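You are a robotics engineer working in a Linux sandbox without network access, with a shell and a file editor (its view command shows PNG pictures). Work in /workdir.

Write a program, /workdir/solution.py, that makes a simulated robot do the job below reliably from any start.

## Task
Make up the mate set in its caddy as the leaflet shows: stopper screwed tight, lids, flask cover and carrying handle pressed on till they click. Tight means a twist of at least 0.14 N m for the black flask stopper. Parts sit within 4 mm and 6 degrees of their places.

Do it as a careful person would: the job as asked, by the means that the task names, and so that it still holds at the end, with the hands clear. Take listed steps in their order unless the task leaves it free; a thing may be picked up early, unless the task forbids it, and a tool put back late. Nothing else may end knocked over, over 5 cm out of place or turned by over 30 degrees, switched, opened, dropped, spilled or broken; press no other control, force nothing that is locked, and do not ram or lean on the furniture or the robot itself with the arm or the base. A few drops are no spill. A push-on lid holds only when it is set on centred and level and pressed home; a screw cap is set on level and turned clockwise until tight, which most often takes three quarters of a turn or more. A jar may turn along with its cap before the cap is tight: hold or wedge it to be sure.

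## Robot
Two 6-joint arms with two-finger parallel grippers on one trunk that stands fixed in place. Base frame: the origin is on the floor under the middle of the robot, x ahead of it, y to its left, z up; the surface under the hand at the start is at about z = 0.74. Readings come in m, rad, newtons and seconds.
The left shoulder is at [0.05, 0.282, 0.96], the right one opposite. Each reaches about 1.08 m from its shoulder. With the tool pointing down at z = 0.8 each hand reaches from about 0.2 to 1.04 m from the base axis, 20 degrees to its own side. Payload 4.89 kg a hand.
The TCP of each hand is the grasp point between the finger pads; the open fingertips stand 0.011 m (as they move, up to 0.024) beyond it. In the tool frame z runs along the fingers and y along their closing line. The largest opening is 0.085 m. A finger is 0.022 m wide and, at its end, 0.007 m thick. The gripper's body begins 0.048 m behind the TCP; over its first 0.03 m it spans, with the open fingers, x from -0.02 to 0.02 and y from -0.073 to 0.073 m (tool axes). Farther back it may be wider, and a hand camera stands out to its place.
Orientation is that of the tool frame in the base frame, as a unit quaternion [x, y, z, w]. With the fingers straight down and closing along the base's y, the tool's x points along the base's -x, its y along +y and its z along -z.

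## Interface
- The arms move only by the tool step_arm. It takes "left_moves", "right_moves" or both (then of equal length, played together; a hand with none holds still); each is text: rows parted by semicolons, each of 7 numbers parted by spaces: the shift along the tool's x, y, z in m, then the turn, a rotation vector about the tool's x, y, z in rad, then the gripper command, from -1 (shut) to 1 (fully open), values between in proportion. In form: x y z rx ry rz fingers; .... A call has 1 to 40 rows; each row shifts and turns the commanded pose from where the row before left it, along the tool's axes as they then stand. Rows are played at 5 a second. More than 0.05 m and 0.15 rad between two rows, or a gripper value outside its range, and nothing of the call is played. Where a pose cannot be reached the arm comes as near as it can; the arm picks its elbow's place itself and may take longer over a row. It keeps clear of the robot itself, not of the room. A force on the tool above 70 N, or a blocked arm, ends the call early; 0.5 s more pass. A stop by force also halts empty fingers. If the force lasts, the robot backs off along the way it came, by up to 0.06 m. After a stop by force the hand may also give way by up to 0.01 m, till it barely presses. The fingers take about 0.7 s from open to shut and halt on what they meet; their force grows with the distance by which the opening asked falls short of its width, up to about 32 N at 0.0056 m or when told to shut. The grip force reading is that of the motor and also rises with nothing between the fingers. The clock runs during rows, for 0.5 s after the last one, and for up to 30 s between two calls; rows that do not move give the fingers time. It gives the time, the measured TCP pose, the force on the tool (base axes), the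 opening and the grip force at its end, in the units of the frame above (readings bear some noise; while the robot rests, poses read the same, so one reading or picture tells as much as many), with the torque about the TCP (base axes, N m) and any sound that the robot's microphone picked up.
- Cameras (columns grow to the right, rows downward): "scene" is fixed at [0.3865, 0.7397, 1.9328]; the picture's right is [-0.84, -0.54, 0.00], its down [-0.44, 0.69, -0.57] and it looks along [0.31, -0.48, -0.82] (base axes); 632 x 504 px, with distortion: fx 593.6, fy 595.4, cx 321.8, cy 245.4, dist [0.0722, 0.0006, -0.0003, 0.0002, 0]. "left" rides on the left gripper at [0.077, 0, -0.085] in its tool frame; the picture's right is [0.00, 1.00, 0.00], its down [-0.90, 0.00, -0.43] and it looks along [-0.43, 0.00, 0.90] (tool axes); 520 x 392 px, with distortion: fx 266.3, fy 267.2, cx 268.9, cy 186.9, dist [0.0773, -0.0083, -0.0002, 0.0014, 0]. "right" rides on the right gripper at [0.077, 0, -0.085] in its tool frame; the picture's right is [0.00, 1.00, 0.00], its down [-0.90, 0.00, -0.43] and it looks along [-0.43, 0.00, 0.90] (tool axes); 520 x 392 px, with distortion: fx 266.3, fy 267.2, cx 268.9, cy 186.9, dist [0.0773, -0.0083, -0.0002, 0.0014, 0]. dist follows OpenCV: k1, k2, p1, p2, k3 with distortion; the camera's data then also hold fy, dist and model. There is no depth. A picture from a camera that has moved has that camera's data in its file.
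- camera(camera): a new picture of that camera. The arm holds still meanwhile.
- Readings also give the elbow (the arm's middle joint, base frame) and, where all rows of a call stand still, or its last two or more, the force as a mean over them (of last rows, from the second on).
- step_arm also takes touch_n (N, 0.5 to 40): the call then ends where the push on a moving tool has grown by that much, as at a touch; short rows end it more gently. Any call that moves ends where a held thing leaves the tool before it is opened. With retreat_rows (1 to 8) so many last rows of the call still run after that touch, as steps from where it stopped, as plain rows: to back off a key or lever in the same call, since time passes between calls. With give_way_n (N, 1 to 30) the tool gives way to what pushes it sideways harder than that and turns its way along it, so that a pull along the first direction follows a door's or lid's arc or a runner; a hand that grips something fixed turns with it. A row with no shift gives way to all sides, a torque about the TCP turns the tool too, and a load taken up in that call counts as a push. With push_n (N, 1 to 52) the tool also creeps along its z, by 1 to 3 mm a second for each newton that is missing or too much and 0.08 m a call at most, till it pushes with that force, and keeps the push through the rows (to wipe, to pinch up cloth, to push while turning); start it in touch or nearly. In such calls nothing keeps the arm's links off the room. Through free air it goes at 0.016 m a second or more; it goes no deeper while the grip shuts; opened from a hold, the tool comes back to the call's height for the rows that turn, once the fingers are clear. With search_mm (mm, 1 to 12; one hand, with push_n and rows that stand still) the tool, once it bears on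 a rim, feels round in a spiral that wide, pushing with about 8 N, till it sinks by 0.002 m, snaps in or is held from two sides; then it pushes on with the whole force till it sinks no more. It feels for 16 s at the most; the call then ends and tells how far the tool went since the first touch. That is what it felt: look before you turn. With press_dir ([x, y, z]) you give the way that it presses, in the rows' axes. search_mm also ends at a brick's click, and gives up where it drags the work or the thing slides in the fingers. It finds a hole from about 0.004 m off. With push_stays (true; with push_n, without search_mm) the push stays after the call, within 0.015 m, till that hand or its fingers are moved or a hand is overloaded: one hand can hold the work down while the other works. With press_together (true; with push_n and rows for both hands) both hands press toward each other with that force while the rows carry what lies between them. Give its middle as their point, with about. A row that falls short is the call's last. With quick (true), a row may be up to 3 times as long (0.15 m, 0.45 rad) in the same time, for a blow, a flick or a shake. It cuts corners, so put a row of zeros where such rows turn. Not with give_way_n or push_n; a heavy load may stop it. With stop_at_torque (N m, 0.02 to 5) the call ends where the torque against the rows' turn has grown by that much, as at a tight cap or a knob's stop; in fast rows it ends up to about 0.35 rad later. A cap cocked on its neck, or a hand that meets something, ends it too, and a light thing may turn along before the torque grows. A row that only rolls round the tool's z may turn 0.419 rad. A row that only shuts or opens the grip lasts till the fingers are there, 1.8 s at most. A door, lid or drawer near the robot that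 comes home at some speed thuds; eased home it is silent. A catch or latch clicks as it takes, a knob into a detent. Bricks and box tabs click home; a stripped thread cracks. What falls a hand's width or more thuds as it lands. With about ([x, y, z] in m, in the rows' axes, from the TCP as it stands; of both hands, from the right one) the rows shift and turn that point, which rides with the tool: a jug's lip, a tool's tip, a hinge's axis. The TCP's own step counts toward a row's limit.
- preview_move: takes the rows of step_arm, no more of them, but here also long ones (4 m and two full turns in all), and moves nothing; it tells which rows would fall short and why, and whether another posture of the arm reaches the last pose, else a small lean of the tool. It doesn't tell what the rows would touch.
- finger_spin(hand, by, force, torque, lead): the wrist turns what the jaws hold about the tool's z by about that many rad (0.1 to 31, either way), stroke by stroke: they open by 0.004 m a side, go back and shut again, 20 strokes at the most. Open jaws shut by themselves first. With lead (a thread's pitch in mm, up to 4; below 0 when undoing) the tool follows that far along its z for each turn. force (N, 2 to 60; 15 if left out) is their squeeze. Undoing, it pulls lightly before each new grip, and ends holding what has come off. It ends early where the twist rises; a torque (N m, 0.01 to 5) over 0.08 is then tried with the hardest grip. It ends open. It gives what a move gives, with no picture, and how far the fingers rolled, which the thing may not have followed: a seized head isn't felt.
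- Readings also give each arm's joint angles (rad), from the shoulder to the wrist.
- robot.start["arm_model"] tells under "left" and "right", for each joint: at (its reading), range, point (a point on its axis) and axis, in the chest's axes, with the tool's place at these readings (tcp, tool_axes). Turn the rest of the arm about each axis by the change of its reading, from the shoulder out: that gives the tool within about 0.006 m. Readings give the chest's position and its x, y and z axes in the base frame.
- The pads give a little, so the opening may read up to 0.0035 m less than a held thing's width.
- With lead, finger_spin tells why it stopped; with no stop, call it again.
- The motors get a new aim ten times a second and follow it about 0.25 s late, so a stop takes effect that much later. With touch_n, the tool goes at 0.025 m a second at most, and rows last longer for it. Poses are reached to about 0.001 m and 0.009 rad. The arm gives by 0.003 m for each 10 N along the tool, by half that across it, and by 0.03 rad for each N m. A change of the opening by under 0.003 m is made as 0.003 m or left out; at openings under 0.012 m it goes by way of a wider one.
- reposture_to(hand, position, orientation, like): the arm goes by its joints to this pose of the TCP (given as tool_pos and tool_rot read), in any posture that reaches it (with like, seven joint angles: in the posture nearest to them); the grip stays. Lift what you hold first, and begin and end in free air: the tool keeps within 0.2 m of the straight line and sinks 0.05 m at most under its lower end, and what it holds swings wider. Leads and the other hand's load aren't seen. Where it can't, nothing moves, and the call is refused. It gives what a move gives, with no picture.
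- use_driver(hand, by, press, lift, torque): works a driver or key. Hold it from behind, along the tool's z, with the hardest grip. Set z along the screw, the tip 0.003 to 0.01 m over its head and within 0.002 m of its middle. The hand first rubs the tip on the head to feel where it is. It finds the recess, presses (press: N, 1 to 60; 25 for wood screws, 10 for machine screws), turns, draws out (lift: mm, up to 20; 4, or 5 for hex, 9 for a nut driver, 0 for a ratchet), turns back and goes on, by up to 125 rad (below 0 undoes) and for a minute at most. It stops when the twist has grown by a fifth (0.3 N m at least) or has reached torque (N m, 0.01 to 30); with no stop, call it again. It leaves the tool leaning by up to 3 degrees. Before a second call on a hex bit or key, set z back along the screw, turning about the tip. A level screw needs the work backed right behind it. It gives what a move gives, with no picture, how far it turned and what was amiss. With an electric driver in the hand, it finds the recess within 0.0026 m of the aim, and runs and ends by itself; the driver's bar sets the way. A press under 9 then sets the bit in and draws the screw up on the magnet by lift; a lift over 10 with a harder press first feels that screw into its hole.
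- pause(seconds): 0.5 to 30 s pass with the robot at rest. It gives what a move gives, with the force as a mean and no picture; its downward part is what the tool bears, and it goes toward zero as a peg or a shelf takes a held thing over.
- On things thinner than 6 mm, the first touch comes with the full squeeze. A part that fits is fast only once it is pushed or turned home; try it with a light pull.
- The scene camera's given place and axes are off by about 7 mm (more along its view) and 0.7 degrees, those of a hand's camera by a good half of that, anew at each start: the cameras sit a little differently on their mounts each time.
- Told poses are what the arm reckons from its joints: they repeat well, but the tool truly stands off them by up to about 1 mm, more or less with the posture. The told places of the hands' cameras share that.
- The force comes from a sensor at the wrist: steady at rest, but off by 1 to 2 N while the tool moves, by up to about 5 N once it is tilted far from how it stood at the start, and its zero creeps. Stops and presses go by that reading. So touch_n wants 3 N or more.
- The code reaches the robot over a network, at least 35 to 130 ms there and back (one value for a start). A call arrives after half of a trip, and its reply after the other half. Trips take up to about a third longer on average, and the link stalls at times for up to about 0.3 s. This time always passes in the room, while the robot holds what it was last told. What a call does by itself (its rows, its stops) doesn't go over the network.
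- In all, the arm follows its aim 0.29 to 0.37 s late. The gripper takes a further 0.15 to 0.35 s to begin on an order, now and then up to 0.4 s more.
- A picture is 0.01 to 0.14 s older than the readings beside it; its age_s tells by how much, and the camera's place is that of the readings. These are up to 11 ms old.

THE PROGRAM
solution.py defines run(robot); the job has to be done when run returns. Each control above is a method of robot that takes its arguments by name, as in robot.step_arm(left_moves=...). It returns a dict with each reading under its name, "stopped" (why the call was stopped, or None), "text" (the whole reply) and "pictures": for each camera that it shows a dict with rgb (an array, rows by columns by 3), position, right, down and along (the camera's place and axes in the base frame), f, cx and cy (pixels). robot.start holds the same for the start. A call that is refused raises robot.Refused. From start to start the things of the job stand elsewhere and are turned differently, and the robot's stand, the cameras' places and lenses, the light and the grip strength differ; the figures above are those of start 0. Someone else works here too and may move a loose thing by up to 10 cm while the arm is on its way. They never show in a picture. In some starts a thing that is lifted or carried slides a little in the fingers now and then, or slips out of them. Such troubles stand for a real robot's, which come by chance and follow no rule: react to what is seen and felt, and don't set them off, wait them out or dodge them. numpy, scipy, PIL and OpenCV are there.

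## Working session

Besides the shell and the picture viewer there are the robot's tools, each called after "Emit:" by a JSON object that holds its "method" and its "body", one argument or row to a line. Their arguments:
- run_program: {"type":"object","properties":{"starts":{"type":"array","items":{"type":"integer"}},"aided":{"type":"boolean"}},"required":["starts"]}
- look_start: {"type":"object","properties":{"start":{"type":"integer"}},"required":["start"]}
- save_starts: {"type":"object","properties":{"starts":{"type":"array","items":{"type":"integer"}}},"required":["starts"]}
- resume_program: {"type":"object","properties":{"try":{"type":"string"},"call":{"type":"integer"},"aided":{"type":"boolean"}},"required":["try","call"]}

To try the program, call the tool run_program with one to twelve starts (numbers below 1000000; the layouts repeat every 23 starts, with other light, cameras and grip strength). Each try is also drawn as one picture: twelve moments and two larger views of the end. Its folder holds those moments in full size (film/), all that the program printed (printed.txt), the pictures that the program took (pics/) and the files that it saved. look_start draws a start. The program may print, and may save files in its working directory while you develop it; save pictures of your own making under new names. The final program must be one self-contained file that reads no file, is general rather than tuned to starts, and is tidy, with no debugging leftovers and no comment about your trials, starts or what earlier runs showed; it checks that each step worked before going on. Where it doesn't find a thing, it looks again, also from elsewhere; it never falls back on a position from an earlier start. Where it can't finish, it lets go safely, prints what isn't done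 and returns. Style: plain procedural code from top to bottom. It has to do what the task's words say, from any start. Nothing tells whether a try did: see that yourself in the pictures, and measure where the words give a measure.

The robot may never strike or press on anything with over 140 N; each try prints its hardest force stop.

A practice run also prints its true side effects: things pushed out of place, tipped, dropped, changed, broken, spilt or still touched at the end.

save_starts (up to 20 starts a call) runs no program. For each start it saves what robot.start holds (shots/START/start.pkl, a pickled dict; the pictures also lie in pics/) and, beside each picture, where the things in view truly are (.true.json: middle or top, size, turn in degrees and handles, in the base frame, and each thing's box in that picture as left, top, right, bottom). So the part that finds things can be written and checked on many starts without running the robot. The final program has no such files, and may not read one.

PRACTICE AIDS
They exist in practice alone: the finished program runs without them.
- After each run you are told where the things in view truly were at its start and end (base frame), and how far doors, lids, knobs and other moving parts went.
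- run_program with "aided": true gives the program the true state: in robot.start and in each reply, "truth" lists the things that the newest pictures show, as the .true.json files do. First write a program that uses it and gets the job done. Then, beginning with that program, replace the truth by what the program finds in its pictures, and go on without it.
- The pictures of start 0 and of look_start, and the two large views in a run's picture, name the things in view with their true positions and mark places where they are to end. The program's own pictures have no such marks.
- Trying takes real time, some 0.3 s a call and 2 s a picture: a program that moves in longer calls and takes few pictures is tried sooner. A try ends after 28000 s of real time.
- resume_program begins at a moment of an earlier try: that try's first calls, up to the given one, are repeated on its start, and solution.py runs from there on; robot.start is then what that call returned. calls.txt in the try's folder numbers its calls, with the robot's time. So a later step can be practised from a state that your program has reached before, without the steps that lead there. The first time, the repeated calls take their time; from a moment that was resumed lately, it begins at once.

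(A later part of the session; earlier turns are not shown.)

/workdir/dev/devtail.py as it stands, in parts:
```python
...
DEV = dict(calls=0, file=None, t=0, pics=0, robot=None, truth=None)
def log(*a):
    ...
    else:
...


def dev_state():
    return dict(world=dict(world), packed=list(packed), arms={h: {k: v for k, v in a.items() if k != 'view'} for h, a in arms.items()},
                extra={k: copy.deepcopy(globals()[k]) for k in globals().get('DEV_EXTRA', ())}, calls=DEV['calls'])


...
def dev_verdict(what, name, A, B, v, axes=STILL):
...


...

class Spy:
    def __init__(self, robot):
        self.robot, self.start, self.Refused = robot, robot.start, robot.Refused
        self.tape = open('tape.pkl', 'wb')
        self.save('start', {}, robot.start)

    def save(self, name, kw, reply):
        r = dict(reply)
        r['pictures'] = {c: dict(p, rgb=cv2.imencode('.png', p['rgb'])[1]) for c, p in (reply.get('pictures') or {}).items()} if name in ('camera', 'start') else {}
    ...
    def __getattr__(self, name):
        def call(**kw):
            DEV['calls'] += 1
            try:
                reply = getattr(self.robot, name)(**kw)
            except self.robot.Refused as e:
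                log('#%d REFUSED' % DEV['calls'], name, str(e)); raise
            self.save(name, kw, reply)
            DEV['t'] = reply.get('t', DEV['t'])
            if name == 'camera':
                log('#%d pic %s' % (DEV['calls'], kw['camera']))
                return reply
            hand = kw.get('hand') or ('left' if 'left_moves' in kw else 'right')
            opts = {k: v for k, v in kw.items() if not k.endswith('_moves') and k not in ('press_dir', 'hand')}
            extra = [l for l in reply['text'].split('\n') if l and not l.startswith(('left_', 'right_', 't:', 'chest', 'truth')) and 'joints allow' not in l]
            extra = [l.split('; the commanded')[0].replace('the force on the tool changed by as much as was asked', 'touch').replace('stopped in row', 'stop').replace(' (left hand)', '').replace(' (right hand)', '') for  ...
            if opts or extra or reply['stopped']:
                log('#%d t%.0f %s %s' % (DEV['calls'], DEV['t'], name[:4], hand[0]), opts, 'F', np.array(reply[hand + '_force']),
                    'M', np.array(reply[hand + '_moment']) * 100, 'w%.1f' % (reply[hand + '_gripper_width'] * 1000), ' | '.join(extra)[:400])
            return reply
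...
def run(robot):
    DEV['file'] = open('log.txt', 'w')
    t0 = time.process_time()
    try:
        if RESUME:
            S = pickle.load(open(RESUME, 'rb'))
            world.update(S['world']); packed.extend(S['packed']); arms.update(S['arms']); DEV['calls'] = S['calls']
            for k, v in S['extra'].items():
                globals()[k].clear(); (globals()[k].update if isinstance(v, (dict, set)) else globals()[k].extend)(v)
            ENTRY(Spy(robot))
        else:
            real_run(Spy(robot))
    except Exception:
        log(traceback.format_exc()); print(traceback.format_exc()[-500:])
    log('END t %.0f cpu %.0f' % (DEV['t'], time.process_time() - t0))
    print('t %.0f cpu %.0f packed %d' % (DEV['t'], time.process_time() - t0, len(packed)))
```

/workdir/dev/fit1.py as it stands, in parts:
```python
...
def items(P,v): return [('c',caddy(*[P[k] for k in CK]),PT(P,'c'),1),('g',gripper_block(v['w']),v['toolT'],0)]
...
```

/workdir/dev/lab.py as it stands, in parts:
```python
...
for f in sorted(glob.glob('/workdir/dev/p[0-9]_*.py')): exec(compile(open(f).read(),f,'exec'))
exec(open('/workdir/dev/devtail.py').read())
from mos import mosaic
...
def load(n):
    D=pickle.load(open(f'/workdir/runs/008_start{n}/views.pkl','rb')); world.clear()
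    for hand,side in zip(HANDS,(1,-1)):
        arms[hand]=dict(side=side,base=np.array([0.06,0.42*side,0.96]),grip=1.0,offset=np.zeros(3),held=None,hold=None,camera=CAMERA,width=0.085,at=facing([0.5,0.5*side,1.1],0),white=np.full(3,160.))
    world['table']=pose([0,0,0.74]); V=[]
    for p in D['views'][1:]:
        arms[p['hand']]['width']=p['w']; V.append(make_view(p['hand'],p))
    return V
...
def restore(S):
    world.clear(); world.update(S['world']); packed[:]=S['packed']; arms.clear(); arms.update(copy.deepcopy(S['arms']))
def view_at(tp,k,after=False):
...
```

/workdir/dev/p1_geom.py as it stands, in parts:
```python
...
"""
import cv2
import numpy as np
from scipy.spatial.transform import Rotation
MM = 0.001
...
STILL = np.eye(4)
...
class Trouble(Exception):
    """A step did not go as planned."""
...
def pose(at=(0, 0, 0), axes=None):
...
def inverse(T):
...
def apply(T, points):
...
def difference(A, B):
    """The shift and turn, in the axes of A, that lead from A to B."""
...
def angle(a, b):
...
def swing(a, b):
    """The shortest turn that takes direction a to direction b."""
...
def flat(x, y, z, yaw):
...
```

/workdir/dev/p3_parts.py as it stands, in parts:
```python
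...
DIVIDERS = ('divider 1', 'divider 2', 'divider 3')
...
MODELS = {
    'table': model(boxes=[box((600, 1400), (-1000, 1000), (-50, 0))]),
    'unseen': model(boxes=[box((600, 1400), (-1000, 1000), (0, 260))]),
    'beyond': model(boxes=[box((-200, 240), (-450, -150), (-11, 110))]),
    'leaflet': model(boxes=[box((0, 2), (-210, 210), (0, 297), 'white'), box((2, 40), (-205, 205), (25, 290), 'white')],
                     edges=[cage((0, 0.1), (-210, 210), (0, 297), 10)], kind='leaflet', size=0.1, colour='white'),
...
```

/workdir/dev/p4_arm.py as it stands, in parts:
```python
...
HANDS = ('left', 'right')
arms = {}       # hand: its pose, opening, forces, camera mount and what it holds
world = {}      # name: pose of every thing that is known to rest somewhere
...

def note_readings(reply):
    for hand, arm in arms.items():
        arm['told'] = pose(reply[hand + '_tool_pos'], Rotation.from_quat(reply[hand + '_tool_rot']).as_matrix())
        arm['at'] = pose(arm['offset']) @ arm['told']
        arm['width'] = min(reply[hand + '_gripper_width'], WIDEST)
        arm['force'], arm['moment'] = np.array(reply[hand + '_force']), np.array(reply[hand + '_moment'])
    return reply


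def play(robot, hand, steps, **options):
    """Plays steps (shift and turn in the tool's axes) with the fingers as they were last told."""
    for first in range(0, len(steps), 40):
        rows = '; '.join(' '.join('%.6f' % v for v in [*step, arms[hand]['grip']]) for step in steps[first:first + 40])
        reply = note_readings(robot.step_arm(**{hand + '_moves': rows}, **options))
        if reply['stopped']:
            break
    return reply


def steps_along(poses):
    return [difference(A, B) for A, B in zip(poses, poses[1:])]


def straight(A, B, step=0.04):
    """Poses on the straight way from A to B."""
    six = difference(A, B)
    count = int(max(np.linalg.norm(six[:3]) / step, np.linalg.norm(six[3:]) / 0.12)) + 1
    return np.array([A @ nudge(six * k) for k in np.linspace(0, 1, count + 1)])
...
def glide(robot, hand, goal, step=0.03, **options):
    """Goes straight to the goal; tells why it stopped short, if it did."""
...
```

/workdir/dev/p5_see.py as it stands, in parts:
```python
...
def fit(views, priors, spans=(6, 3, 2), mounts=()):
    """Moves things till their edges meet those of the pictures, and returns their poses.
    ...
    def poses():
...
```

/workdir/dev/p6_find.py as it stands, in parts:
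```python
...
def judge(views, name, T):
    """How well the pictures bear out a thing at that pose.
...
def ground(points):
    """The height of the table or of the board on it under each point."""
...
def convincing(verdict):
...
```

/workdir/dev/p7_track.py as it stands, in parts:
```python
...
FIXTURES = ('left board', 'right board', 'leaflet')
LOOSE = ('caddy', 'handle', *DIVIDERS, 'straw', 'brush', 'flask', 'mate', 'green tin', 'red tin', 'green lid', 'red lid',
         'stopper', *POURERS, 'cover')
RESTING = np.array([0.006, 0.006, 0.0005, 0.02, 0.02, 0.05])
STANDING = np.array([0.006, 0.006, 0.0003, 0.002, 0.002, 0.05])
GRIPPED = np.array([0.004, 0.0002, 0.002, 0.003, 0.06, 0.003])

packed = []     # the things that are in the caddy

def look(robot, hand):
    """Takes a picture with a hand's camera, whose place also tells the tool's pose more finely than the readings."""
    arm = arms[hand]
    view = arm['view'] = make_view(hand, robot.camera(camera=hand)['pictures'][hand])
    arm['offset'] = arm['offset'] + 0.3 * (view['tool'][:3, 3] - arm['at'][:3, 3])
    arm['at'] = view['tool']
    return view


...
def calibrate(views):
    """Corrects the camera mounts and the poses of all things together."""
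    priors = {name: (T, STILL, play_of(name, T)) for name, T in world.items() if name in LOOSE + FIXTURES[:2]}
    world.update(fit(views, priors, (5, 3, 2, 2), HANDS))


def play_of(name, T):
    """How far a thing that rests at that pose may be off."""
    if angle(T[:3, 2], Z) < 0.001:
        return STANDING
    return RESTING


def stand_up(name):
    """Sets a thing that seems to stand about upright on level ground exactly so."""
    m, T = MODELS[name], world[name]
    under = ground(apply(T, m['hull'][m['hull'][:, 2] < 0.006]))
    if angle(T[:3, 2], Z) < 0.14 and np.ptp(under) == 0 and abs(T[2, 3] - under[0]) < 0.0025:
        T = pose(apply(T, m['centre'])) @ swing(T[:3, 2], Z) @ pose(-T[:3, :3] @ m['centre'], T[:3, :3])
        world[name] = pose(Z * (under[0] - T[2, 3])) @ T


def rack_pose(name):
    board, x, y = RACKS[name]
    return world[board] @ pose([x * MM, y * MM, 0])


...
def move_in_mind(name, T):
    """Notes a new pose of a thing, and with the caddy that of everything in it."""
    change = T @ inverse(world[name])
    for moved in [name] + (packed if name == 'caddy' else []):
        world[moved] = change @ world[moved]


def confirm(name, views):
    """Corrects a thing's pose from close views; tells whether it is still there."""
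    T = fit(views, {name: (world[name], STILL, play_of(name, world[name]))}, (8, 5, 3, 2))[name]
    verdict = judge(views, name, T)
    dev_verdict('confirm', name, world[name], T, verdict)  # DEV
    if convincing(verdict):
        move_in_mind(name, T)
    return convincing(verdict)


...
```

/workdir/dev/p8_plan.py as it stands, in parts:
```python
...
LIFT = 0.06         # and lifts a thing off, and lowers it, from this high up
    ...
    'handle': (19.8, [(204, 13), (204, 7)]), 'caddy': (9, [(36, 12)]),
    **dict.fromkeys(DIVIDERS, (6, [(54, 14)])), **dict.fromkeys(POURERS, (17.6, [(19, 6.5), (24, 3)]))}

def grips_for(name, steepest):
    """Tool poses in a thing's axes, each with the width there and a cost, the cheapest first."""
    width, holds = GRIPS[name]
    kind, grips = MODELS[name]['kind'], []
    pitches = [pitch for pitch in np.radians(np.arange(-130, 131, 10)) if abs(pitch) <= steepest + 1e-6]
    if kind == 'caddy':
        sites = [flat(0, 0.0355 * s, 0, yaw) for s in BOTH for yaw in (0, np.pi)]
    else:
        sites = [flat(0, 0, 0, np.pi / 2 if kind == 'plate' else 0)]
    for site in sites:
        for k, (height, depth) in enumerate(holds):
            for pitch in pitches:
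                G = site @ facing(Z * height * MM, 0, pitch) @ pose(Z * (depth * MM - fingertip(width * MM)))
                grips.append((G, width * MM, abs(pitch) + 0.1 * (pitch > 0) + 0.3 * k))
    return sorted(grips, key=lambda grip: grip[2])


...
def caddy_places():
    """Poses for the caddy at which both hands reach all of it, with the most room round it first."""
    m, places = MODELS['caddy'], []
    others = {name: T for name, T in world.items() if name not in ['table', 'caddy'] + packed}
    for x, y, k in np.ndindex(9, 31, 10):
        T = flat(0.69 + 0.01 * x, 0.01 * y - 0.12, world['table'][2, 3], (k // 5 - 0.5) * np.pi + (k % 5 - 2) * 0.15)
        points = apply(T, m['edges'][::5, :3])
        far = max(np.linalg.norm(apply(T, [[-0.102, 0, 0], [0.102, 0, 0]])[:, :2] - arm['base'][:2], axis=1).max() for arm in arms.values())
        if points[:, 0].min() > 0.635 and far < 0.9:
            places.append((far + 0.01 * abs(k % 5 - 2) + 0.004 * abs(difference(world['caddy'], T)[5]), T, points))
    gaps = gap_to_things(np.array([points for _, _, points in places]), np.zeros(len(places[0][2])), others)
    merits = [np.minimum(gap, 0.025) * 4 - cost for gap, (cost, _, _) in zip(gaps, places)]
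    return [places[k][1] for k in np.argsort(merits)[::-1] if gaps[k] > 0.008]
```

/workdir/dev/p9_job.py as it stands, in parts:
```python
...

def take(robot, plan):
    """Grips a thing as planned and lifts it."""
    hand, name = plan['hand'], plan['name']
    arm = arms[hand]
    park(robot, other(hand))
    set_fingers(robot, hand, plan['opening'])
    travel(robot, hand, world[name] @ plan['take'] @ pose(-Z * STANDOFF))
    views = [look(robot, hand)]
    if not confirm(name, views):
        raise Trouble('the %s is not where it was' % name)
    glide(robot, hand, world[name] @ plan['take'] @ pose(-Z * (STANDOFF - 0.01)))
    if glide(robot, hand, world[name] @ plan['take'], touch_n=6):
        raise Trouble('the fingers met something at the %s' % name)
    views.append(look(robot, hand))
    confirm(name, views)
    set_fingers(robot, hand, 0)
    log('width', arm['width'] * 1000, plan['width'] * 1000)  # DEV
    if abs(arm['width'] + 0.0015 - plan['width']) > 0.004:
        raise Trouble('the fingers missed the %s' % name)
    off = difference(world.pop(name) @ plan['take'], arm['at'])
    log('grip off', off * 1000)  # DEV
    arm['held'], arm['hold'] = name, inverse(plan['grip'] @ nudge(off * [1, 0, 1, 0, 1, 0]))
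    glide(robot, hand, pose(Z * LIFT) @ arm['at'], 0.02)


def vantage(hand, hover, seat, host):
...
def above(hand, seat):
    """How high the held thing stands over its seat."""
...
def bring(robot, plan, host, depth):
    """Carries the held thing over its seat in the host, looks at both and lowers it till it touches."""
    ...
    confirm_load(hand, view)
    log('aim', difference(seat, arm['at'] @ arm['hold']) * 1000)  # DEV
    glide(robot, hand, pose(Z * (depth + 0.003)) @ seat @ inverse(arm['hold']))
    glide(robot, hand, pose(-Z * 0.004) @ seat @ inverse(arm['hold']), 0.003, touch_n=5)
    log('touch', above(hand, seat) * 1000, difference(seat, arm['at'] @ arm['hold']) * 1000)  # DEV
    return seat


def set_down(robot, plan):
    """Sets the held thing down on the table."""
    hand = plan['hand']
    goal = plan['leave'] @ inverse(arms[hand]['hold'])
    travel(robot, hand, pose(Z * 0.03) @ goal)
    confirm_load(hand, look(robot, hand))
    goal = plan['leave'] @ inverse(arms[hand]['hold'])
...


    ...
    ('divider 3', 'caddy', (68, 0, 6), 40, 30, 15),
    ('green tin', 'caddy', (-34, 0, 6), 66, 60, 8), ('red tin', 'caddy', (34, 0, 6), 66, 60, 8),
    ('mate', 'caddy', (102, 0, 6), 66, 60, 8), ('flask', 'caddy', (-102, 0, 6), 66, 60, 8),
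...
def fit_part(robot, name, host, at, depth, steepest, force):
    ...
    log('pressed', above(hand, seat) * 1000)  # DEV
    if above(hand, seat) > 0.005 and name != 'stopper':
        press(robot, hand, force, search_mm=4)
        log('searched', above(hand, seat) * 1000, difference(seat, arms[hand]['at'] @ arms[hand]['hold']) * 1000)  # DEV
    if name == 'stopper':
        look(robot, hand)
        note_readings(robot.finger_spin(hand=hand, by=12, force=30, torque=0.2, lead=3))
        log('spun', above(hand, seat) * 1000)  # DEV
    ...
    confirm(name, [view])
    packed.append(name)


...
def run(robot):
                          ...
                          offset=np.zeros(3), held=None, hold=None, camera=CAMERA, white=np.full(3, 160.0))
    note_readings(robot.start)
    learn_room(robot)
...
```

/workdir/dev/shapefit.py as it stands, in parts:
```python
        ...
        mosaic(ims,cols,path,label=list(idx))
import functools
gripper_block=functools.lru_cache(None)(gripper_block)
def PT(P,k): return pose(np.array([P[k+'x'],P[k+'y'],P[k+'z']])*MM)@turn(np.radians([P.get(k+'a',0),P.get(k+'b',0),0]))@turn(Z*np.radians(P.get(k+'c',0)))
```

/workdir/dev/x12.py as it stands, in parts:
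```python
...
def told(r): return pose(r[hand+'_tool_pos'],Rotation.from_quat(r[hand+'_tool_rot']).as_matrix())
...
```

```bash
cd /workdir/dev; python - <<'E'
s=open('p4_arm.py').read()
a=s.index('def play('); b=s.index('def steps_along')
s=s[:a]+'''def play(robot, hand, steps, **options):
    """Plays steps (shift and turn in the tool's axes) with the fingers as they were last told.

    Where the arm followed, its pose is reckoned from the steps, so that the noise of the readings does not add up.
    """
    arm = arms[hand]
    for first in range(0, len(steps), 40):
        rows, aim = steps[first:first + 40], functools.reduce(np.matmul, map(nudge, steps[first:first + 40]), arm['at'])
        text = '; '.join(' '.join('%.6f' % v for v in [*row, arm['grip']]) for row in rows)
        reply = note_readings(robot.step_arm(**{hand + '_moves': text}, **options), [hand])
        if reply['stopped']:
            break
        if 'push_n' not in options and (np.abs(difference(aim, arm['at'])) < [0.002] * 3 + [0.02] * 3).all():
            arm['at'] = aim
    return reply


'''+s[b:]
s=s.replace('''def note_readings(reply):
    for hand, arm in arms.items():
        arm['told'] = pose(reply[hand + '_tool_pos'], Rotation.from_quat(reply[hand + '_tool_rot']).as_matrix())
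        arm['at'] = pose(arm['offset']) @ arm['told']
''','''def note_readings(reply, hands):
    for hand in hands:
        arm = arms[hand]
        arm['told'] = pose(reply[hand + '_tool_pos'], Rotation.from_quat(reply[hand + '_tool_rot']).as_matrix())
        arm['at'] = pose(arm['offset']) @ arm['told']
''')
open('p4_arm.py','w').write(s)
s=open('p1_geom.py').read()
s=s.replace("import cv2\n","import functools\n\nimport cv2\n")
open('p1_geom.py','w').write(s)

s=open('p7_track.py').read()
s=s.replace("arm['offset'] = arm['offset'] + 0.3 * (view['tool'][:3, 3] - arm['at'][:3, 3])","arm['offset'] = 0.7 * arm['offset'] + 0.3 * (view['tool'][:3, 3] - arm['told'][:3, 3])")
a=s.index('def stand_up'); b=s.index('def rack_pose')
s=s[:a]+'''def levelled(name, T):
    """The pose, made exact if the thing is packed or seems to stand upright on level ground."""
    m = MODELS[name]
    if name in packed:
        seat = world[packed[name][0]] @ packed[name][1]
        return pose(np.r_[T[:2, 3], seat[2, 3]], seat[:3, :3]) if m['kind'] == 'round' else seat
    under = ground(apply(T, m['hull'][m['hull'][:, 2] < 0.006]))
    if angle(T[:3, 2], Z) > 0.14 or np.ptp(under) > 0 or abs(T[2, 3] - under[0]) > 0.003:
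        return T
    T = pose(apply(T, m['centre'])) @ swing(T[:3, 2], Z) @ pose(-T[:3, :3] @ m['centre'], T[:3, :3])
    return pose(Z * (under[0] - T[2, 3])) @ T


'''+s[b:]
s=s.replace("            stand_up(name)\n","            world[name] = levelled(name, world[name])\n")
s=s.replace('''    if angle(T[:3, 2], Z) < 0.001:
        return STANDING
    return RESTING
''','''    return STANDING if angle(T[:3, 2], Z) < 0.001 or name in packed else RESTING
''')
s=s.replace("priors = {name: (T, STILL, play_of(name, T)) for name, T in world.items() if name in LOOSE + FIXTURES[:2]}","poses = {name: levelled(name, T) if name in LOOSE else T for name, T in world.items() if name in LOOSE + FIXTURES[:2]}\n    priors = {name: (T, STILL, play_of(name, T)) for name, T in poses.items()}")
s=s.replace("packed = []     # the things that are in the caddy","packed = {}     # name: what it is packed on, and its place there")
s=s.replace("(packed if name == 'caddy' else [])","(list(packed) if name == 'caddy' else [])")
a=s.index('def confirm(')
s=s[:a]+'''def refit(name, views, T, axes, play):
    """The pose near T that the views show, and the verdict on it. A far pose must be clearly better than a near one."""
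    found = []
    for spans in ((3, 2, 2), (12, 8, 5, 3, 2)):
        U = fit(views, {name: (T, axes, play)}, spans)[name]
        found.append((U, judge(views, name, U)))
    near, far = (verdict['weakest'] + verdict['edges'] for _, verdict in found)
    dev_verdict('far' if far > near + 0.15 else 'near', name, T, *found[int(far > near + 0.15)], axes)  # DEV
    return found[int(far > near + 0.15)]


def confirm(name, views):
    """Corrects a thing's pose from close views; tells whether it is still there."""
    T = levelled(name, world[name])
    T, verdict = refit(name, views, T, STILL, play_of(name, T))
    if convincing(verdict):
        move_in_mind(name, T)
    return convincing(verdict)


def confirm_load(hand, view):
    """Corrects the pose of the held thing in the fingers; tells whether it is still there."""
    arm = arms[hand]
    T, verdict = refit(arm['held'], [view], view['tool'] @ arm['hold'], view['tool'], GRIPPED)
    if convincing(verdict):
        arm['hold'], view['loads'][arm['held']] = inverse(view['tool']) @ T, T
    return convincing(verdict)
'''
open('p7_track.py','w').write(s)

s=open('p8_plan.py').read()
s=s.replace("dict.fromkeys(DIVIDERS, (6, [(54, 14)]))","dict.fromkeys(DIVIDERS, (68.6, [(56, 12), (58, 5)]))")
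s=s.replace("sites = [flat(0, 0, 0, np.pi / 2 if kind == 'plate' else 0)]","sites = [STILL]")
s=s.replace("['table', 'caddy'] + packed}","['table', 'caddy', *packed]}")
open('p8_plan.py','w').write(s)

s=open('p9_job.py').read()
s=s.replace('''    glide(robot, hand, pose(Z * LIFT) @ arm['at'], 0.02)
''','''    glide(robot, hand, pose(Z * LIFT) @ arm['at'], 0.02)
    confirm_load(hand, look(robot, hand))
''')
a=s.index("    log('aim'"); b=s.index('def set_down')
s=s[:a]+'''    log('aim', difference(seat, arm['at'] @ arm['hold']) * 1000)  # DEV
    for x, y in PECKS:
        aim = seat @ pose([x * MM, y * MM, 0]) @ inverse(arm['hold'])
        glide(robot, hand, pose(Z * (depth + 0.003)) @ aim)
        glide(robot, hand, pose(-Z * 0.004) @ aim, 0.003, touch_n=5)
        log('touch', (x, y), above(hand, seat) * 1000, difference(seat, arm['at'] @ arm['hold']) * 1000)  # DEV
        if above(hand, seat) < depth - 0.004:
            return seat
    look(robot, hand)
    raise Trouble('the %s does not go in' % name)


'''+s[b:]
s=s.replace("def take(","PECKS = [(0, 0), (0, 1), (0, -1), (1.3, 0), (-1.3, 0), (1.5, 1.5), (-1.5, -1.5), (1.5, -1.5), (-1.5, 1.5)]\n\n\ndef take(")
a=s.index("    if above(hand, seat) > 0.005 and"); b=s.index("    if name == 'stopper':")
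s=s[:a]+s[b:]
s=s.replace("    packed.append(name)\n","    packed[name] = (host, pose(np.array(at) * MM))\n")
s=s.replace("note_readings(robot.start)","note_readings(robot.start, HANDS)").replace("lead=3))","lead=3), [hand])")
s=s.replace("(-34, 0, 6), 66,","(-34, 0, 6), 66,")
open('p9_job.py','w').write(s)

s=open('devtail.py').read()
s=s.replace("packed=list(packed)","packed=dict(packed)").replace("packed.extend(S['packed'])","packed.update(S['packed'])")
s=s.replace("""                log('#%d pic %s' % (DEV['calls'], kw['camera']))
""","""                log('#%d pic %s' % (DEV['calls'], kw['camera']))
                DEV['truth'] = reply.get('truth')
""")
s=s.replace("class Spy:",'''def dev_truth(name):
    T = world[name]; c = apply(T, MODELS[name]['centre']); C = world['caddy']
    things = DEV['truth']['things'] if isinstance(DEV['truth'], dict) else DEV['truth']
    if not things:
        return
    t = min([t for t in things if name.split()[0] in t['name']] or things, key=lambda t: np.linalg.norm(t['centre'] - c))
    k = [t for t in things if t['name'] == 'mate caddy']
    if k:
        C = flat(*k[0]['centre'][:2], 0.74, np.radians(k[0]['yaw'])) @ pose([0, 0.0105, 0])
    log('  TRUTH', t['name'], apply(inverse(C), t['centre']) * 1000, 'T', t['tilt'], 'ftz', t.get('foot_top_z'), 'est-true', (c - t['centre']) * 1000)


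class Spy:''')
open('devtail.py','w').write(s)
s=open('p9_job.py').read()
s=s.replace("    packed[name] = (host","    dev_truth(name)  # DEV\n    packed[name] = (host")
open('p9_job.py','w').write(s)
s=open('lab.py').read()
s=s.replace("packed[:]=S['packed']","packed.clear(); packed.update(S['packed'] if isinstance(S['packed'],dict) else {})")
s=s.replace("white=np.full(3,160.))","white=np.full(3,160.),told=np.eye(4))")
open('lab.py','w').write(s)
E
sed -i "s/packed.append(name)/packed[name]=(host,pose(np.array(at)*MM))/" x11.py; export OMP_NUM_THREADS=1 OPENBLAS_NUM_THREADS=1; python x11.py 27 | head -8; python build.py dev
```

```text
27 11 0.5s
plan caddy left pitch 0 lean 1/0 roll 46/105 open 33/33 room 12.0/12.0 to [690. 120. 740.]
90.0
0.1s plan divider 1 left pitch 0 lean 0/0 roll -6/-70 open 85/85 room 8.2/3.3 to [690.  52. 746.]
0.0s plan divider 2 left pitch 0 lean 0/0 roll -6/-76 open 85/85 room 8.2/4.0 to [690. 120. 746.]
0.1s plan divider 3 left pitch 0 lean 0/0 roll -6/-81 open 85/85 room 8.2/3.3 to [690. 188. 746.]
0.1s plan green tin right pitch 10 lean 10/10 roll 137/-58 open 79/79 room 12.0/3.3 to [690.  86. 746.]
0.1s plan red tin right pitch 0 lean 0/0 roll 57/-57 open 79/79 room 9.2/5.0 to [690. 154. 746.]
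1494 lines
```

Emit:
{"method": "run_program", "body": {
  "starts": [16,13],
  "aided": true
}}

```text
start 16: the program ran to its end; ended at 156 s after 65 calls; force stops 0; side effects: none; picture: runs/010_start16/film.png
truly, at the start (base frame, m): mate caddy middle [0.822, -0.066, 0.768], turned -4.0 degrees; caddy divider middle [0.83, 0.18, 0.784], turned 0.0 degrees; caddy divider middle [0.875, 0.18, 0.784], turned 0.0 degrees; caddy divider middle [0.92, 0.18, 0.784], turned 0.0 degrees; slim blue flask middle [0.854, 0.27, 0.822], turned 21.0 degrees; small wooden mate middle [0.735, 0.137, 0.791], turned -104.0 degrees; steel mate straw middle [0.93, 0.275, 0.826], turned -90.0 degrees; straw brush middle [0.93, 0.335, 0.813], turned -90.0 degrees; green yerba tin middle [0.892, -0.348, 0.789], turned 87.0 degrees; white pourer middle [0.852, -0.252, 0.764], turned -161.0 degrees; red sugar tin middle [1.01, -0.27, 0.784], turned -169.0 degrees; white pourer middle [0.825, -0.39, 0.764], turned -90.0 degrees; black flask stopper middle [0.761, 0.321, 0.765], turned -15.0 degrees; steel flask cover middle [0.671, 0.347, 0.769], turned -45.0 degrees; green tin lid middle [0.729, -0.314, 0.769], turned -78.0 degrees; red tin lid middle [0.74, -0.39, 0.769], turned 180.0 degrees
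truly, at the end (base frame, m): mate caddy middle [0.7, -0.06, 0.768], turned 90.0 degrees; caddy divider middle [0.689, -0.128, 0.781], turned -90.0 degrees; caddy divider middle [0.875, 0.18, 0.784], turned 0.0 degrees; caddy divider middle [0.92, 0.18, 0.784], turned 0.0 degrees; slim blue flask middle [0.854, 0.27, 0.822], turned 21.0 degrees; small wooden mate middle [0.735, 0.137, 0.791], turned -104.0 degrees; steel mate straw middle [0.93, 0.275, 0.826], turned -90.0 degrees; straw brush middle [0.93, 0.335, 0.813], turned -90.0 degrees; green yerba tin middle [0.892, -0.348, 0.789], turned 87.0 degrees; white pourer middle [0.852, -0.252, 0.764], turned -161.0 degrees; red sugar tin middle [1.01, -0.27, 0.784], turned -169.0 degrees; white pourer middle [0.825, -0.39, 0.764], turned -90.0 degrees; black flask stopper middle [0.761, 0.321, 0.765], turned -15.0 degrees; steel flask cover middle [0.671, 0.347, 0.769], turned -45.0 degrees; green tin lid middle [0.729, -0.314, 0.769], turned -78.0 degrees; red tin lid middle [0.74, -0.39, 0.769], turned 180.0 degrees
Traceback (most recent call last):
  File "solution.py", line 1487, in run
    real_run(Spy(robot))
    ~~~~~~~~^^^^^^^^^^^^
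  File "solution.py", line 1372, in run
    finish(robot)
    ~~~~~~^^^^^^^
  File "solution.py", line 1359, in finish
    fit_part(robot, *step)
    ~~~~~~~~^^^^^^^^^^^^^^
  File "solution.py", line 1333, in fit_part
    raise Trouble('no way to grip the %s' % name)
<run_path>.Trouble: no way to grip the divider 2

t 156 cpu 27 packed 1

start 13: the program ran to its end; ended at 428 s after 223 calls; force stops 0; side effects: mate pourer is still touched; picture: runs/010_start13/film.png
truly, at the start (base frame, m): mate caddy middle [0.818, 0.163, 0.768], turned -10.0 degrees; caddy divider middle [0.83, 0.38, 0.784], turned 0.0 degrees; caddy divider middle [0.875, 0.38, 0.784], turned 0.0 degrees; caddy divider middle [0.92, 0.38, 0.784], turned 0.0 degrees; slim blue flask middle [0.83, 0.499, 0.822], turned 78.0 degrees; small wooden mate middle [0.744, 0.343, 0.791], turned 45.0 degrees; steel mate straw middle [0.93, 0.475, 0.826], turned -90.0 degrees; straw brush middle [0.93, 0.535, 0.813], turned -90.0 degrees; green yerba tin middle [0.91, -0.054, 0.789], turned -133.0 degrees; white pourer middle [0.777, -0.08, 0.764], turned 129.0 degrees; red sugar tin middle [0.952, -0.174, 0.789], turned -139.0 degrees; white pourer middle [0.864, -0.21, 0.764], turned -6.0 degrees; black flask stopper middle [0.73, 0.455, 0.767], turned 180.0 degrees; steel flask cover middle [0.979, 0.415, 0.767], turned -63.0 degrees; green tin lid middle [0.656, -0.098, 0.767], turned 167.0 degrees; red tin lid middle [0.661, -0.212, 0.767], turned 90.0 degrees
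truly, at the end (base frame, m): mate caddy middle [0.702, 0.121, 0.768], turned 90.0 degrees; caddy divider middle [0.691, 0.053, 0.781], turned -90.0 degrees; caddy divider middle [0.691, 0.121, 0.781], turned -90.0 degrees; caddy divider middle [0.691, 0.189, 0.781], turned -90.0 degrees; slim blue flask middle [0.692, 0.019, 0.819], turned 46.0 degrees; small wooden mate middle [0.691, 0.222, 0.788], turned -56.0 degrees; steel mate straw middle [0.93, 0.475, 0.826], turned -90.0 degrees; straw brush middle [0.93, 0.535, 0.814], turned -90.0 degrees; green yerba tin middle [0.691, 0.089, 0.786], turned 88.0 degrees; white pourer middle [0.69, 0.089, 0.83], turned 178.0 degrees; red sugar tin middle [0.692, 0.154, 0.786], turned -24.0 degrees; white pourer middle [0.864, -0.21, 0.764], turned -6.0 degrees; black flask stopper middle [0.73, 0.455, 0.767], turned 180.0 degrees; steel flask cover middle [0.979, 0.415, 0.767], turned -63.0 degrees; green tin lid middle [0.656, -0.098, 0.767], turned 167.0 degrees; red tin lid middle [0.661, -0.212, 0.767], turned 90.0 degrees
t):
  File "solution.py", line 1487, in run
    real_run(Spy(robot))
    ~~~~~~~~^^^^^^^^^^^^
  File "solution.py", line 1372, in run
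    finish(robot)
    ~~~~~~^^^^^^^
  File "solution.py", line 1359, in finish
    fit_part(robot, *step)
    ~~~~~~~~^^^^^^^^^^^^^^
  File "solution.py", line 1337, in fit_part
    seat = bring(robot, plan, host, depth * MM)
  File "solution.py", line 1288, in bring
    raise Trouble('the %s does not go in' % name)
<run_path>.Trouble: the pourer 1 does not go in

t 427 cpu 31 packed 7
```

```bash
cd /workdir; sed -n '/==== divider 1/,$p' runs/010_start13/log.txt | grep -v "^#.*pic\|touch_n': 6\|grip off" | cut -c1-200 | grep -v "^  File\|^    " | head -150
```

```text
==== divider 1 call 45 t 119
plan divider 1 left pitch 0 lean 0/0 roll -7/-70 open 85/85 room 8.2/3.3 to [689.6  51.5 745.6]
  near divider 1 [ 0.2 -0.1 -0.1] [-0.  -0.  -0.1] n80 e77 w68 c91
  near divider 1 [ 0.2  0.  -0.2] [-0. -0. -0.] n160 e75 w65 c95
width 68.8 68.6
  near divider 1 [-0.4 -0.1  0.1] [ 0.  -0.9 -0. ] n77 e66 w59 c94
  near divider 1 [ 0.1 -0.  -0.1] [ 0. -0. -0.] n77 e78 w72 c86
  near caddy [-0.1 -0.2 -0.1] [ 0.  -0.   0.2] n220 e79 w77 c92
  near divider 1 [-0.1 -0.   0.2] [ 0.   0.1 -0. ] n77 e69 w66 c84
aim [-0.6  0.5 45.7  2.7  7.3 -2.7]
#61 t146 step l {'touch_n': 5} F [-0.3  0.1  1. ] M [ 2. -6.  1.] w68.8 stop 16: touch
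touch (0, 0) 1.5 [-0.   0.7  1.5  6.3  0.  -4.2]
#62 t149 step l {'push_n': 15} F [-3.4 -0.4 16.2] M [ 2. -5.  1.] w68.8 
pressed 1.2
  near caddy [ 0.4  0.6 -0.2] [ 0.1  0.  -0. ] n280 e81 w77 c80
  free divider 1 [-0.1  1.2  5.4] [-1.3  3.3 -1.6] n70 e64 w57 c89
  near divider 1 [ 0.5 -0.8  0.1] [-0.5 -0.1 -0.1] n65 e64 w50 c89
  TRUTH caddy divider [-68.   -0.5  41. ] T 0 ftz [0.748, 0.814] est-true [-0.5 -0.9 -2.1]
==== divider 2 call 65 t 152
plan divider 2 left pitch 0 lean 0/0 roll -7/-75 open 85/85 room 8.2/4.0 to [689.9 119.9 745.8]
  near divider 2 [ 0.5 -0.2 -0.1] [ 0.  -0.   0.2] n80 e73 w60 c91
  near divider 2 [ 0.   0.2 -0.2] [-0.  -0.  -0.1] n159 e70 w56 c95
width 68.8 68.6
  near divider 2 [ 0.1 -0.1  0.3] [-0.  -0.9  0.1] n75 e69 w64 c89
  near divider 2 [ 0.2  0.  -0.5] [-0.   0.1  0. ] n74 e78 w70 c81
  near caddy [ 0.  -0.2 -0.2] [-0.  0. -0.] n339 e75 w72 c88
  near divider 2 [-0.3 -0.   0.5] [-0.   0.3  0.1] n75 e75 w74 c80
aim [ 0.2  0.6 45.1  7.1  8.9 -6.5]
#81 t178 step l {'touch_n': 5} F [-0.2 -0.1  1.1] M [ 2. -5.  0.] w68.8 stop 16: touch
touch (0, 0) 1.7 [-0.   0.2  1.7  2.1 -0.6  2.7]
#82 t181 step l {'push_n': 15} F [-2.4  0.9 14.7] M [ 5. 12. -1.] w68.8 
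pressed 1.6
  near caddy [-0.   0.3 -0.2] [ 0. -0.  0.] n385 e79 w72 c79
  free divider 2 [ 0.5 -0.2  2.2] [-0.8  0.3 -0.2] n67 e66 w59 c89
  near divider 2 [ 0.2 -0.9  0. ] [-0.  0. -0.] n65 e62 w48 c89
  TRUTH caddy divider [ 0.  -0.5 41. ] T 0 ftz [0.748, 0.814] est-true [-0.9 -0.8 -2.2]
==== divider 3 call 85 t 184
plan divider 3 left pitch 0 lean 0/0 roll -6/-81 open 85/85 room 8.2/3.3 to [689.8 188.1 745.8]
  near divider 3 [ 0.3 -0.4 -0.1] [-0. -0.  0.] n80 e71 w62 c91
  near divider 3 [ 0.1  0.1 -0.3] [-0.  -0.1 -0.2] n160 e67 w57 c96
width 68.8 68.6
  near divider 3 [-0.1 -0.  -0.2] [ 0. -1. -0.] n77 e70 w63 c87
  near divider 3 [ 0.1 -0.  -0.2] [-0.  0.  0.] n77 e79 w76 c83
  near caddy [-0.   0.2  0. ] [-0.1  0.  -0. ] n408 e71 w69 c82
  near divider 3 [-0.2 -0.1  0.5] [-0.   0.4  0. ] n77 e77 w74 c82
aim [ 0.   0.2 46.1  3.9  8.2  1.6]
#101 t210 step l {'touch_n': 5} F [-0.5  0.1  1. ] M [ -7. -10.   0.] w68.8 stop 16: touch
touch (0, 0) 1.4 [-0.3 -0.4  1.4  0.  -1.4 -4.8]
#102 t213 step l {'push_n': 15} F [-3.1  1.4 13.2] M [-6.  0.  0.] w68.8 
pressed 1.3
  near caddy [ 0.2  0.6 -0.1] [ 0.   0.  -0.1] n474 e80 w76 c76
  free divider 3 [0.4 1.5 6.5] [-1.5  2.2 -1.4] n70 e62 w61 c90
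  near divider 3 [ 0.1 -0.8  0. ] [-0.  -0.  -0.4] n65 e62 w54 c90
  TRUTH caddy divider [68.  -0.5 41. ] T 0 ftz [0.748, 0.814] est-true [-0.9 -0.9 -2. ]
==== green tin call 105 t 216
plan green tin right pitch 10 lean 10/10 roll 144/-58 open 79/79 room 12.0/3.3 to [690.1  86.9 745.9]
  near green tin [ 0.2 -0.6 -0.1] [ 0.  -0.1 -0. ] n123 e76 w73 c50
  near green tin [ 0.1  0.  -0.1] [ 0.  -0.   0.1] n275 e73 w69 c67
width 56.8 55.2
  near green tin [ 0.6 -0.  -0.2] [0.  0.5 0. ] n152 e68 w64 c67
  near green tin [-0.  0. -0.] [ 0.1 -0.2  0. ] n151 e72 w67 c69
  near caddy [ 1.6  0.5 -0. ] [-0.  -0.   0.1] n264 e66 w65 c74
  near green tin [ 0.1  0.  -0.2] [0.1 0.  0. ] n151 e75 w71 c70
aim [ 0.2 -0.  72.1 -7.1 -2.1 -1.8]
#123 t256 step r {'touch_n': 5} F [ 0.7 -0.1  0.5] M [-2.  9. -4.] w56.8 stop 25: touch
touch (0, 0) 3.3 [0.2 0.5 3.3 1.5 0.6 8.1]
#124 t258 step r {'push_n': 8} F [-0.6 -1.1  7.7] M [-6. 16. -4.] w56.8 
pressed 3.2
  near caddy [-0.6 -0.3  0.5] [-0.1  0.  -0. ] n406 e78 w75 c81
  free green tin [ 0.2 -0.4  3.3] [-1.4  0.4  1. ] n128 e85 w81 c50
  near green tin [0.2 1.  0.7] [-0.4  0.3 -0. ] n121 e74 w66 c50
  TRUTH green yerba tin [-33.   -0.5  46. ] T 0 ftz [0.748, 0.824] est-true [ 0.3  0.2 -0.8]
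==== red tin call 127 t 262
plan red tin right pitch 10 lean 10/10 roll -147/121 open 79/79 room 12.0/3.3 to [691.1 155.1 746.5]
  near red tin [-0.6  0.1  0.2] [-0. -0.  0.] n124 e79 w73 c50
  near red tin [0.  0.1 0.6] [-0. -0.  0.] n275 e71 w65 c60
width 56.8 55.2
  near red tin [-0.2 -0.1 -0.5] [-0.   0.4  0. ] n152 e70 w65 c67
  near red tin [ 0.2  0.  -0.2] [-0.1  0.1 -0. ] n152 e70 w68 c63
  near caddy [0.5 0.  0.3] [-0.  0.  0.] n304 e74 w72 c80
  near red tin [ 0.  -0.  -0.1] [-0.  0. -0.] n152 e74 w73 c69
aim [-0.3 -0.7 72.2 -0.9  1.8  1.8]
#144 t296 step r {'touch_n': 5} F [-0.2  0.4  0.6] M [-4. -3. -1.] w56.8 stop 25: touch
touch (0, 0) 3.0 [ 1.   0.8  3.   1.8 -5.4  1.8]
#145 t298 step r {'push_n': 8} F [-1.6 -0.8  8.4] M [-1.  8.  2.] w56.8 
pressed 2.6
  near caddy [-0.3 -0.1  0.6] [-0.  0. -0.] n383 e78 w76 c72
  free red tin [1.2 0.  3.3] [ 1.5 -0.1 -0.7] n131 e84 w78 c51
  far red tin [ 1.2 -1.7  0.2] [ 0. -0.  0.] n125 e69 w64 c50
  TRUTH red sugar tin [33.  -1.5 46. ] T 0 ftz [0.748, 0.824] est-true [ 0.6 -0.6 -1.2]
==== mate call 148 t 302
plan mate left pitch 0 lean 0/0 roll 6/-84 open 80/80 room 12.1/12.0 to [691.2 223.  746.6]
  near mate [-0.1 -0.  -0.2] [-0.1  0.   0. ] n146 e72 w63 c54
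  near mate [ 0.  -0.1  0.1] [-0.1 -0.   0.1] n294 e74 w67 c67
width 57.5 56.4
  near mate [0.  0.  0.3] [-0.1 -0.1 -0. ] n148 e77 w74 c64
  near mate [-0. -0.  0.] [-0.1  0.1 -0. ] n147 e82 w75 c68
  near caddy [-1.2  0.2 -0. ] [-0.  0. -0.] n303 e68 w65 c75
  near mate [ 0.2  0.  -0.1] [-0.   0.1  0. ] n147 e83 w80 c73
aim [ 0.6  0.5 72.1  2.  -1.4 -0.4]
#165 t336 step l {'touch_n': 5} F [-0.5 -0.3 -0.1] M [ 4. -8.  0.] w57.5 stop 25: touch
touch (0, 0) 2.3 [ 0.5  0.1  2.3  2.5 -1.4 -0.9]
#166 t339 step l {'push_n': 8} F [-2.2  0.7  8.9] M [5. 5. 1.] w57.5 
pressed 2.1
  near caddy [ 0.1 -0.4  0. ] [-0.   0.  -0.1] n426 e75 w70 c78
  free mate [-0.1  0.5  3.2] [1.2 0.  0.4] n137 e83 w80 c67
  near mate [-0.1 -1.5  0.3] [ 0. -0. -0.] n139 e68 w68 c65
  TRUTH small wooden mate [101.    0.5  48. ] T 0 ftz [0.748, 0.828] est-true [-0.8 -0.7 -1.8]
==== flask call 169 t 342
plan flask left pitch 0 lean 0/0 roll 2/7 open 79/79 room 12.1/12.1 to [690.2  18.9 746.1]
  near flask [0.4 0.1 0.1] [-0.  0.  0.] n178 e77 w72 c65
  near flask [-0.2 -0.   0.4] [-0.   0.   0.1] n354 e74 w70 c74
width 55.7 55.2
  near flask [ 0.4 -0.  -0.1] [ 0.1 -0.1 -0. ] n162 e77 w70 c77
  near flask [-0.1  0.   0.2] [ 0.   0.1 -0. ] n162 e77 w72 c82
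  near caddy [-0.1  0.2 -0.1] [ 0.  0. -0.] n305 e72 w69 c87
  near flask [ 0.4 -0.1 -0.1] [ 0.1  0.3 -0. ] n162 e73 w70 c81
aim [-1.   0.4 72.1  1.3  1.1 -4.1]
#185 t371 step l {'touch_n': 5} F [ 0.2  0.5 -1.2] M [-8.  4.  0.] w55.7 stop 25: touch
touch (0, 0) 2.2 [ 1.2 -0.   2.2  0.8 -0.2  5.8]
#186 t373 step l {'push_n': 8} F [0.3 1.1 5.9] M [-1.  4. -1.] w55.7 
pressed 2.1
  near caddy [-0.1 -0.1 -0.1] [-0. -0.  0.] n340 e66 w64 c80
  free flask [0.4 0.1 2.3] [ 0.2  0.9 -0.1] n171 e71 w66 c71
  far flask [2.5 0.  0.2] [ 0.1  0.  -0.1] n175 e60 w51 c71
  TRUTH slim blue flask [-102.    -0.5   79. ] T 0 ftz [0.748, 0.89] est-true [ 0.5  0.  -1.8]
==== pourer 1 call 189 t 377
plan pourer 1 right pitch 0 lean 0/0 roll 7/-31 open 42/42 room 12.1/12.1 to [690.4  88.2 814.4]
  near pourer 1 [ 0.9 -0.2  0.1] [ 0. -0. -0.] n75 e86 w85 c89
  near pourer 1 [0.  0.  0.3] [-0. -0. -0.] n147 e82 w81 c82
width 17.9 17.6
  near pourer 1 [ 1.1 -0.  -1.8] [ 0.   0.9 -0. ] n55 e79 w76 c69
  near pourer 1 [ 0.4 -0.1 -0.6] [ 0.   0.1 -0. ] n55 e82 w78 c62
  near caddy [1.4 0.3 0. ] [0.  0.  0.1] n271 e68 w67 c60
  near green tin [0.1 0.3 0.1] [-0.   0.   0.1] n132 e59 w51 c50
  near pourer 1 [ 0.3  0.  -0.3] [ 0.   0.2 -0. ] n55 e79 w71 c37
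aim [-0.1 -0.6 15.5 -3.   2.5 -3. ]
#206 t407 step r {'touch_n': 5} F [ 0.3 -0.2  1.2] M [ 3. -1. -1.] w17.9 stop 5: touch
touch (0, 0) 5.2 [ 0.3 -0.4  5.2 -2.8 -0.   6.4]
#208 t410 step r {'touch_n': 5} F [ 0.1 -0.2  1.3] M [ 3. -3. -2.] w17.9 stop 6: touch
touch (0, 1) 5.1 [ 0.3  1.4  5.1  3.2 -5.8 -2.4]
#210 t412 step r {'touch_n': 5} F [0.3 0.2 0.5] M [-2.  6.  0.] w17.9 stop 5: touch
touch (0, -1) 5.3 [-0.3 -0.5  5.3 -2.7 -0.  -2.5]
#212 t415 step r {'touch_n': 5} F [-0.1 -0.2  0.9] M [ 3. -1. -1.] w17.9 stop 6: touch
touch (1.3, 0) 5.2 [ 1.  -0.8  5.2  2.9  5.9  6.5]
#214 t417 step r {'touch_n': 5} F [ 0.1 -0.7  0.5] M [10. -1. -1.] w17.9 stop 5: touch
touch (-1.3, 0) 5.1 [-0.5  0.4  5.1 -2.7 -0.  -2.5]
#216 t420 step r {'touch_n': 5} F [-0.3 -0.2  1.2] M [-1. -6.  1.] w17.9 stop 6: touch
touch (1.5, 1.5) 5.2 [ 1.9  1.5  5.2  3.2 -5.8 -2.4]
#218 t422 step r {'touch_n': 5} F [ 0.  -0.2  0.9] M [ 0. -3.  0.] w17.9 stop 5: touch
```

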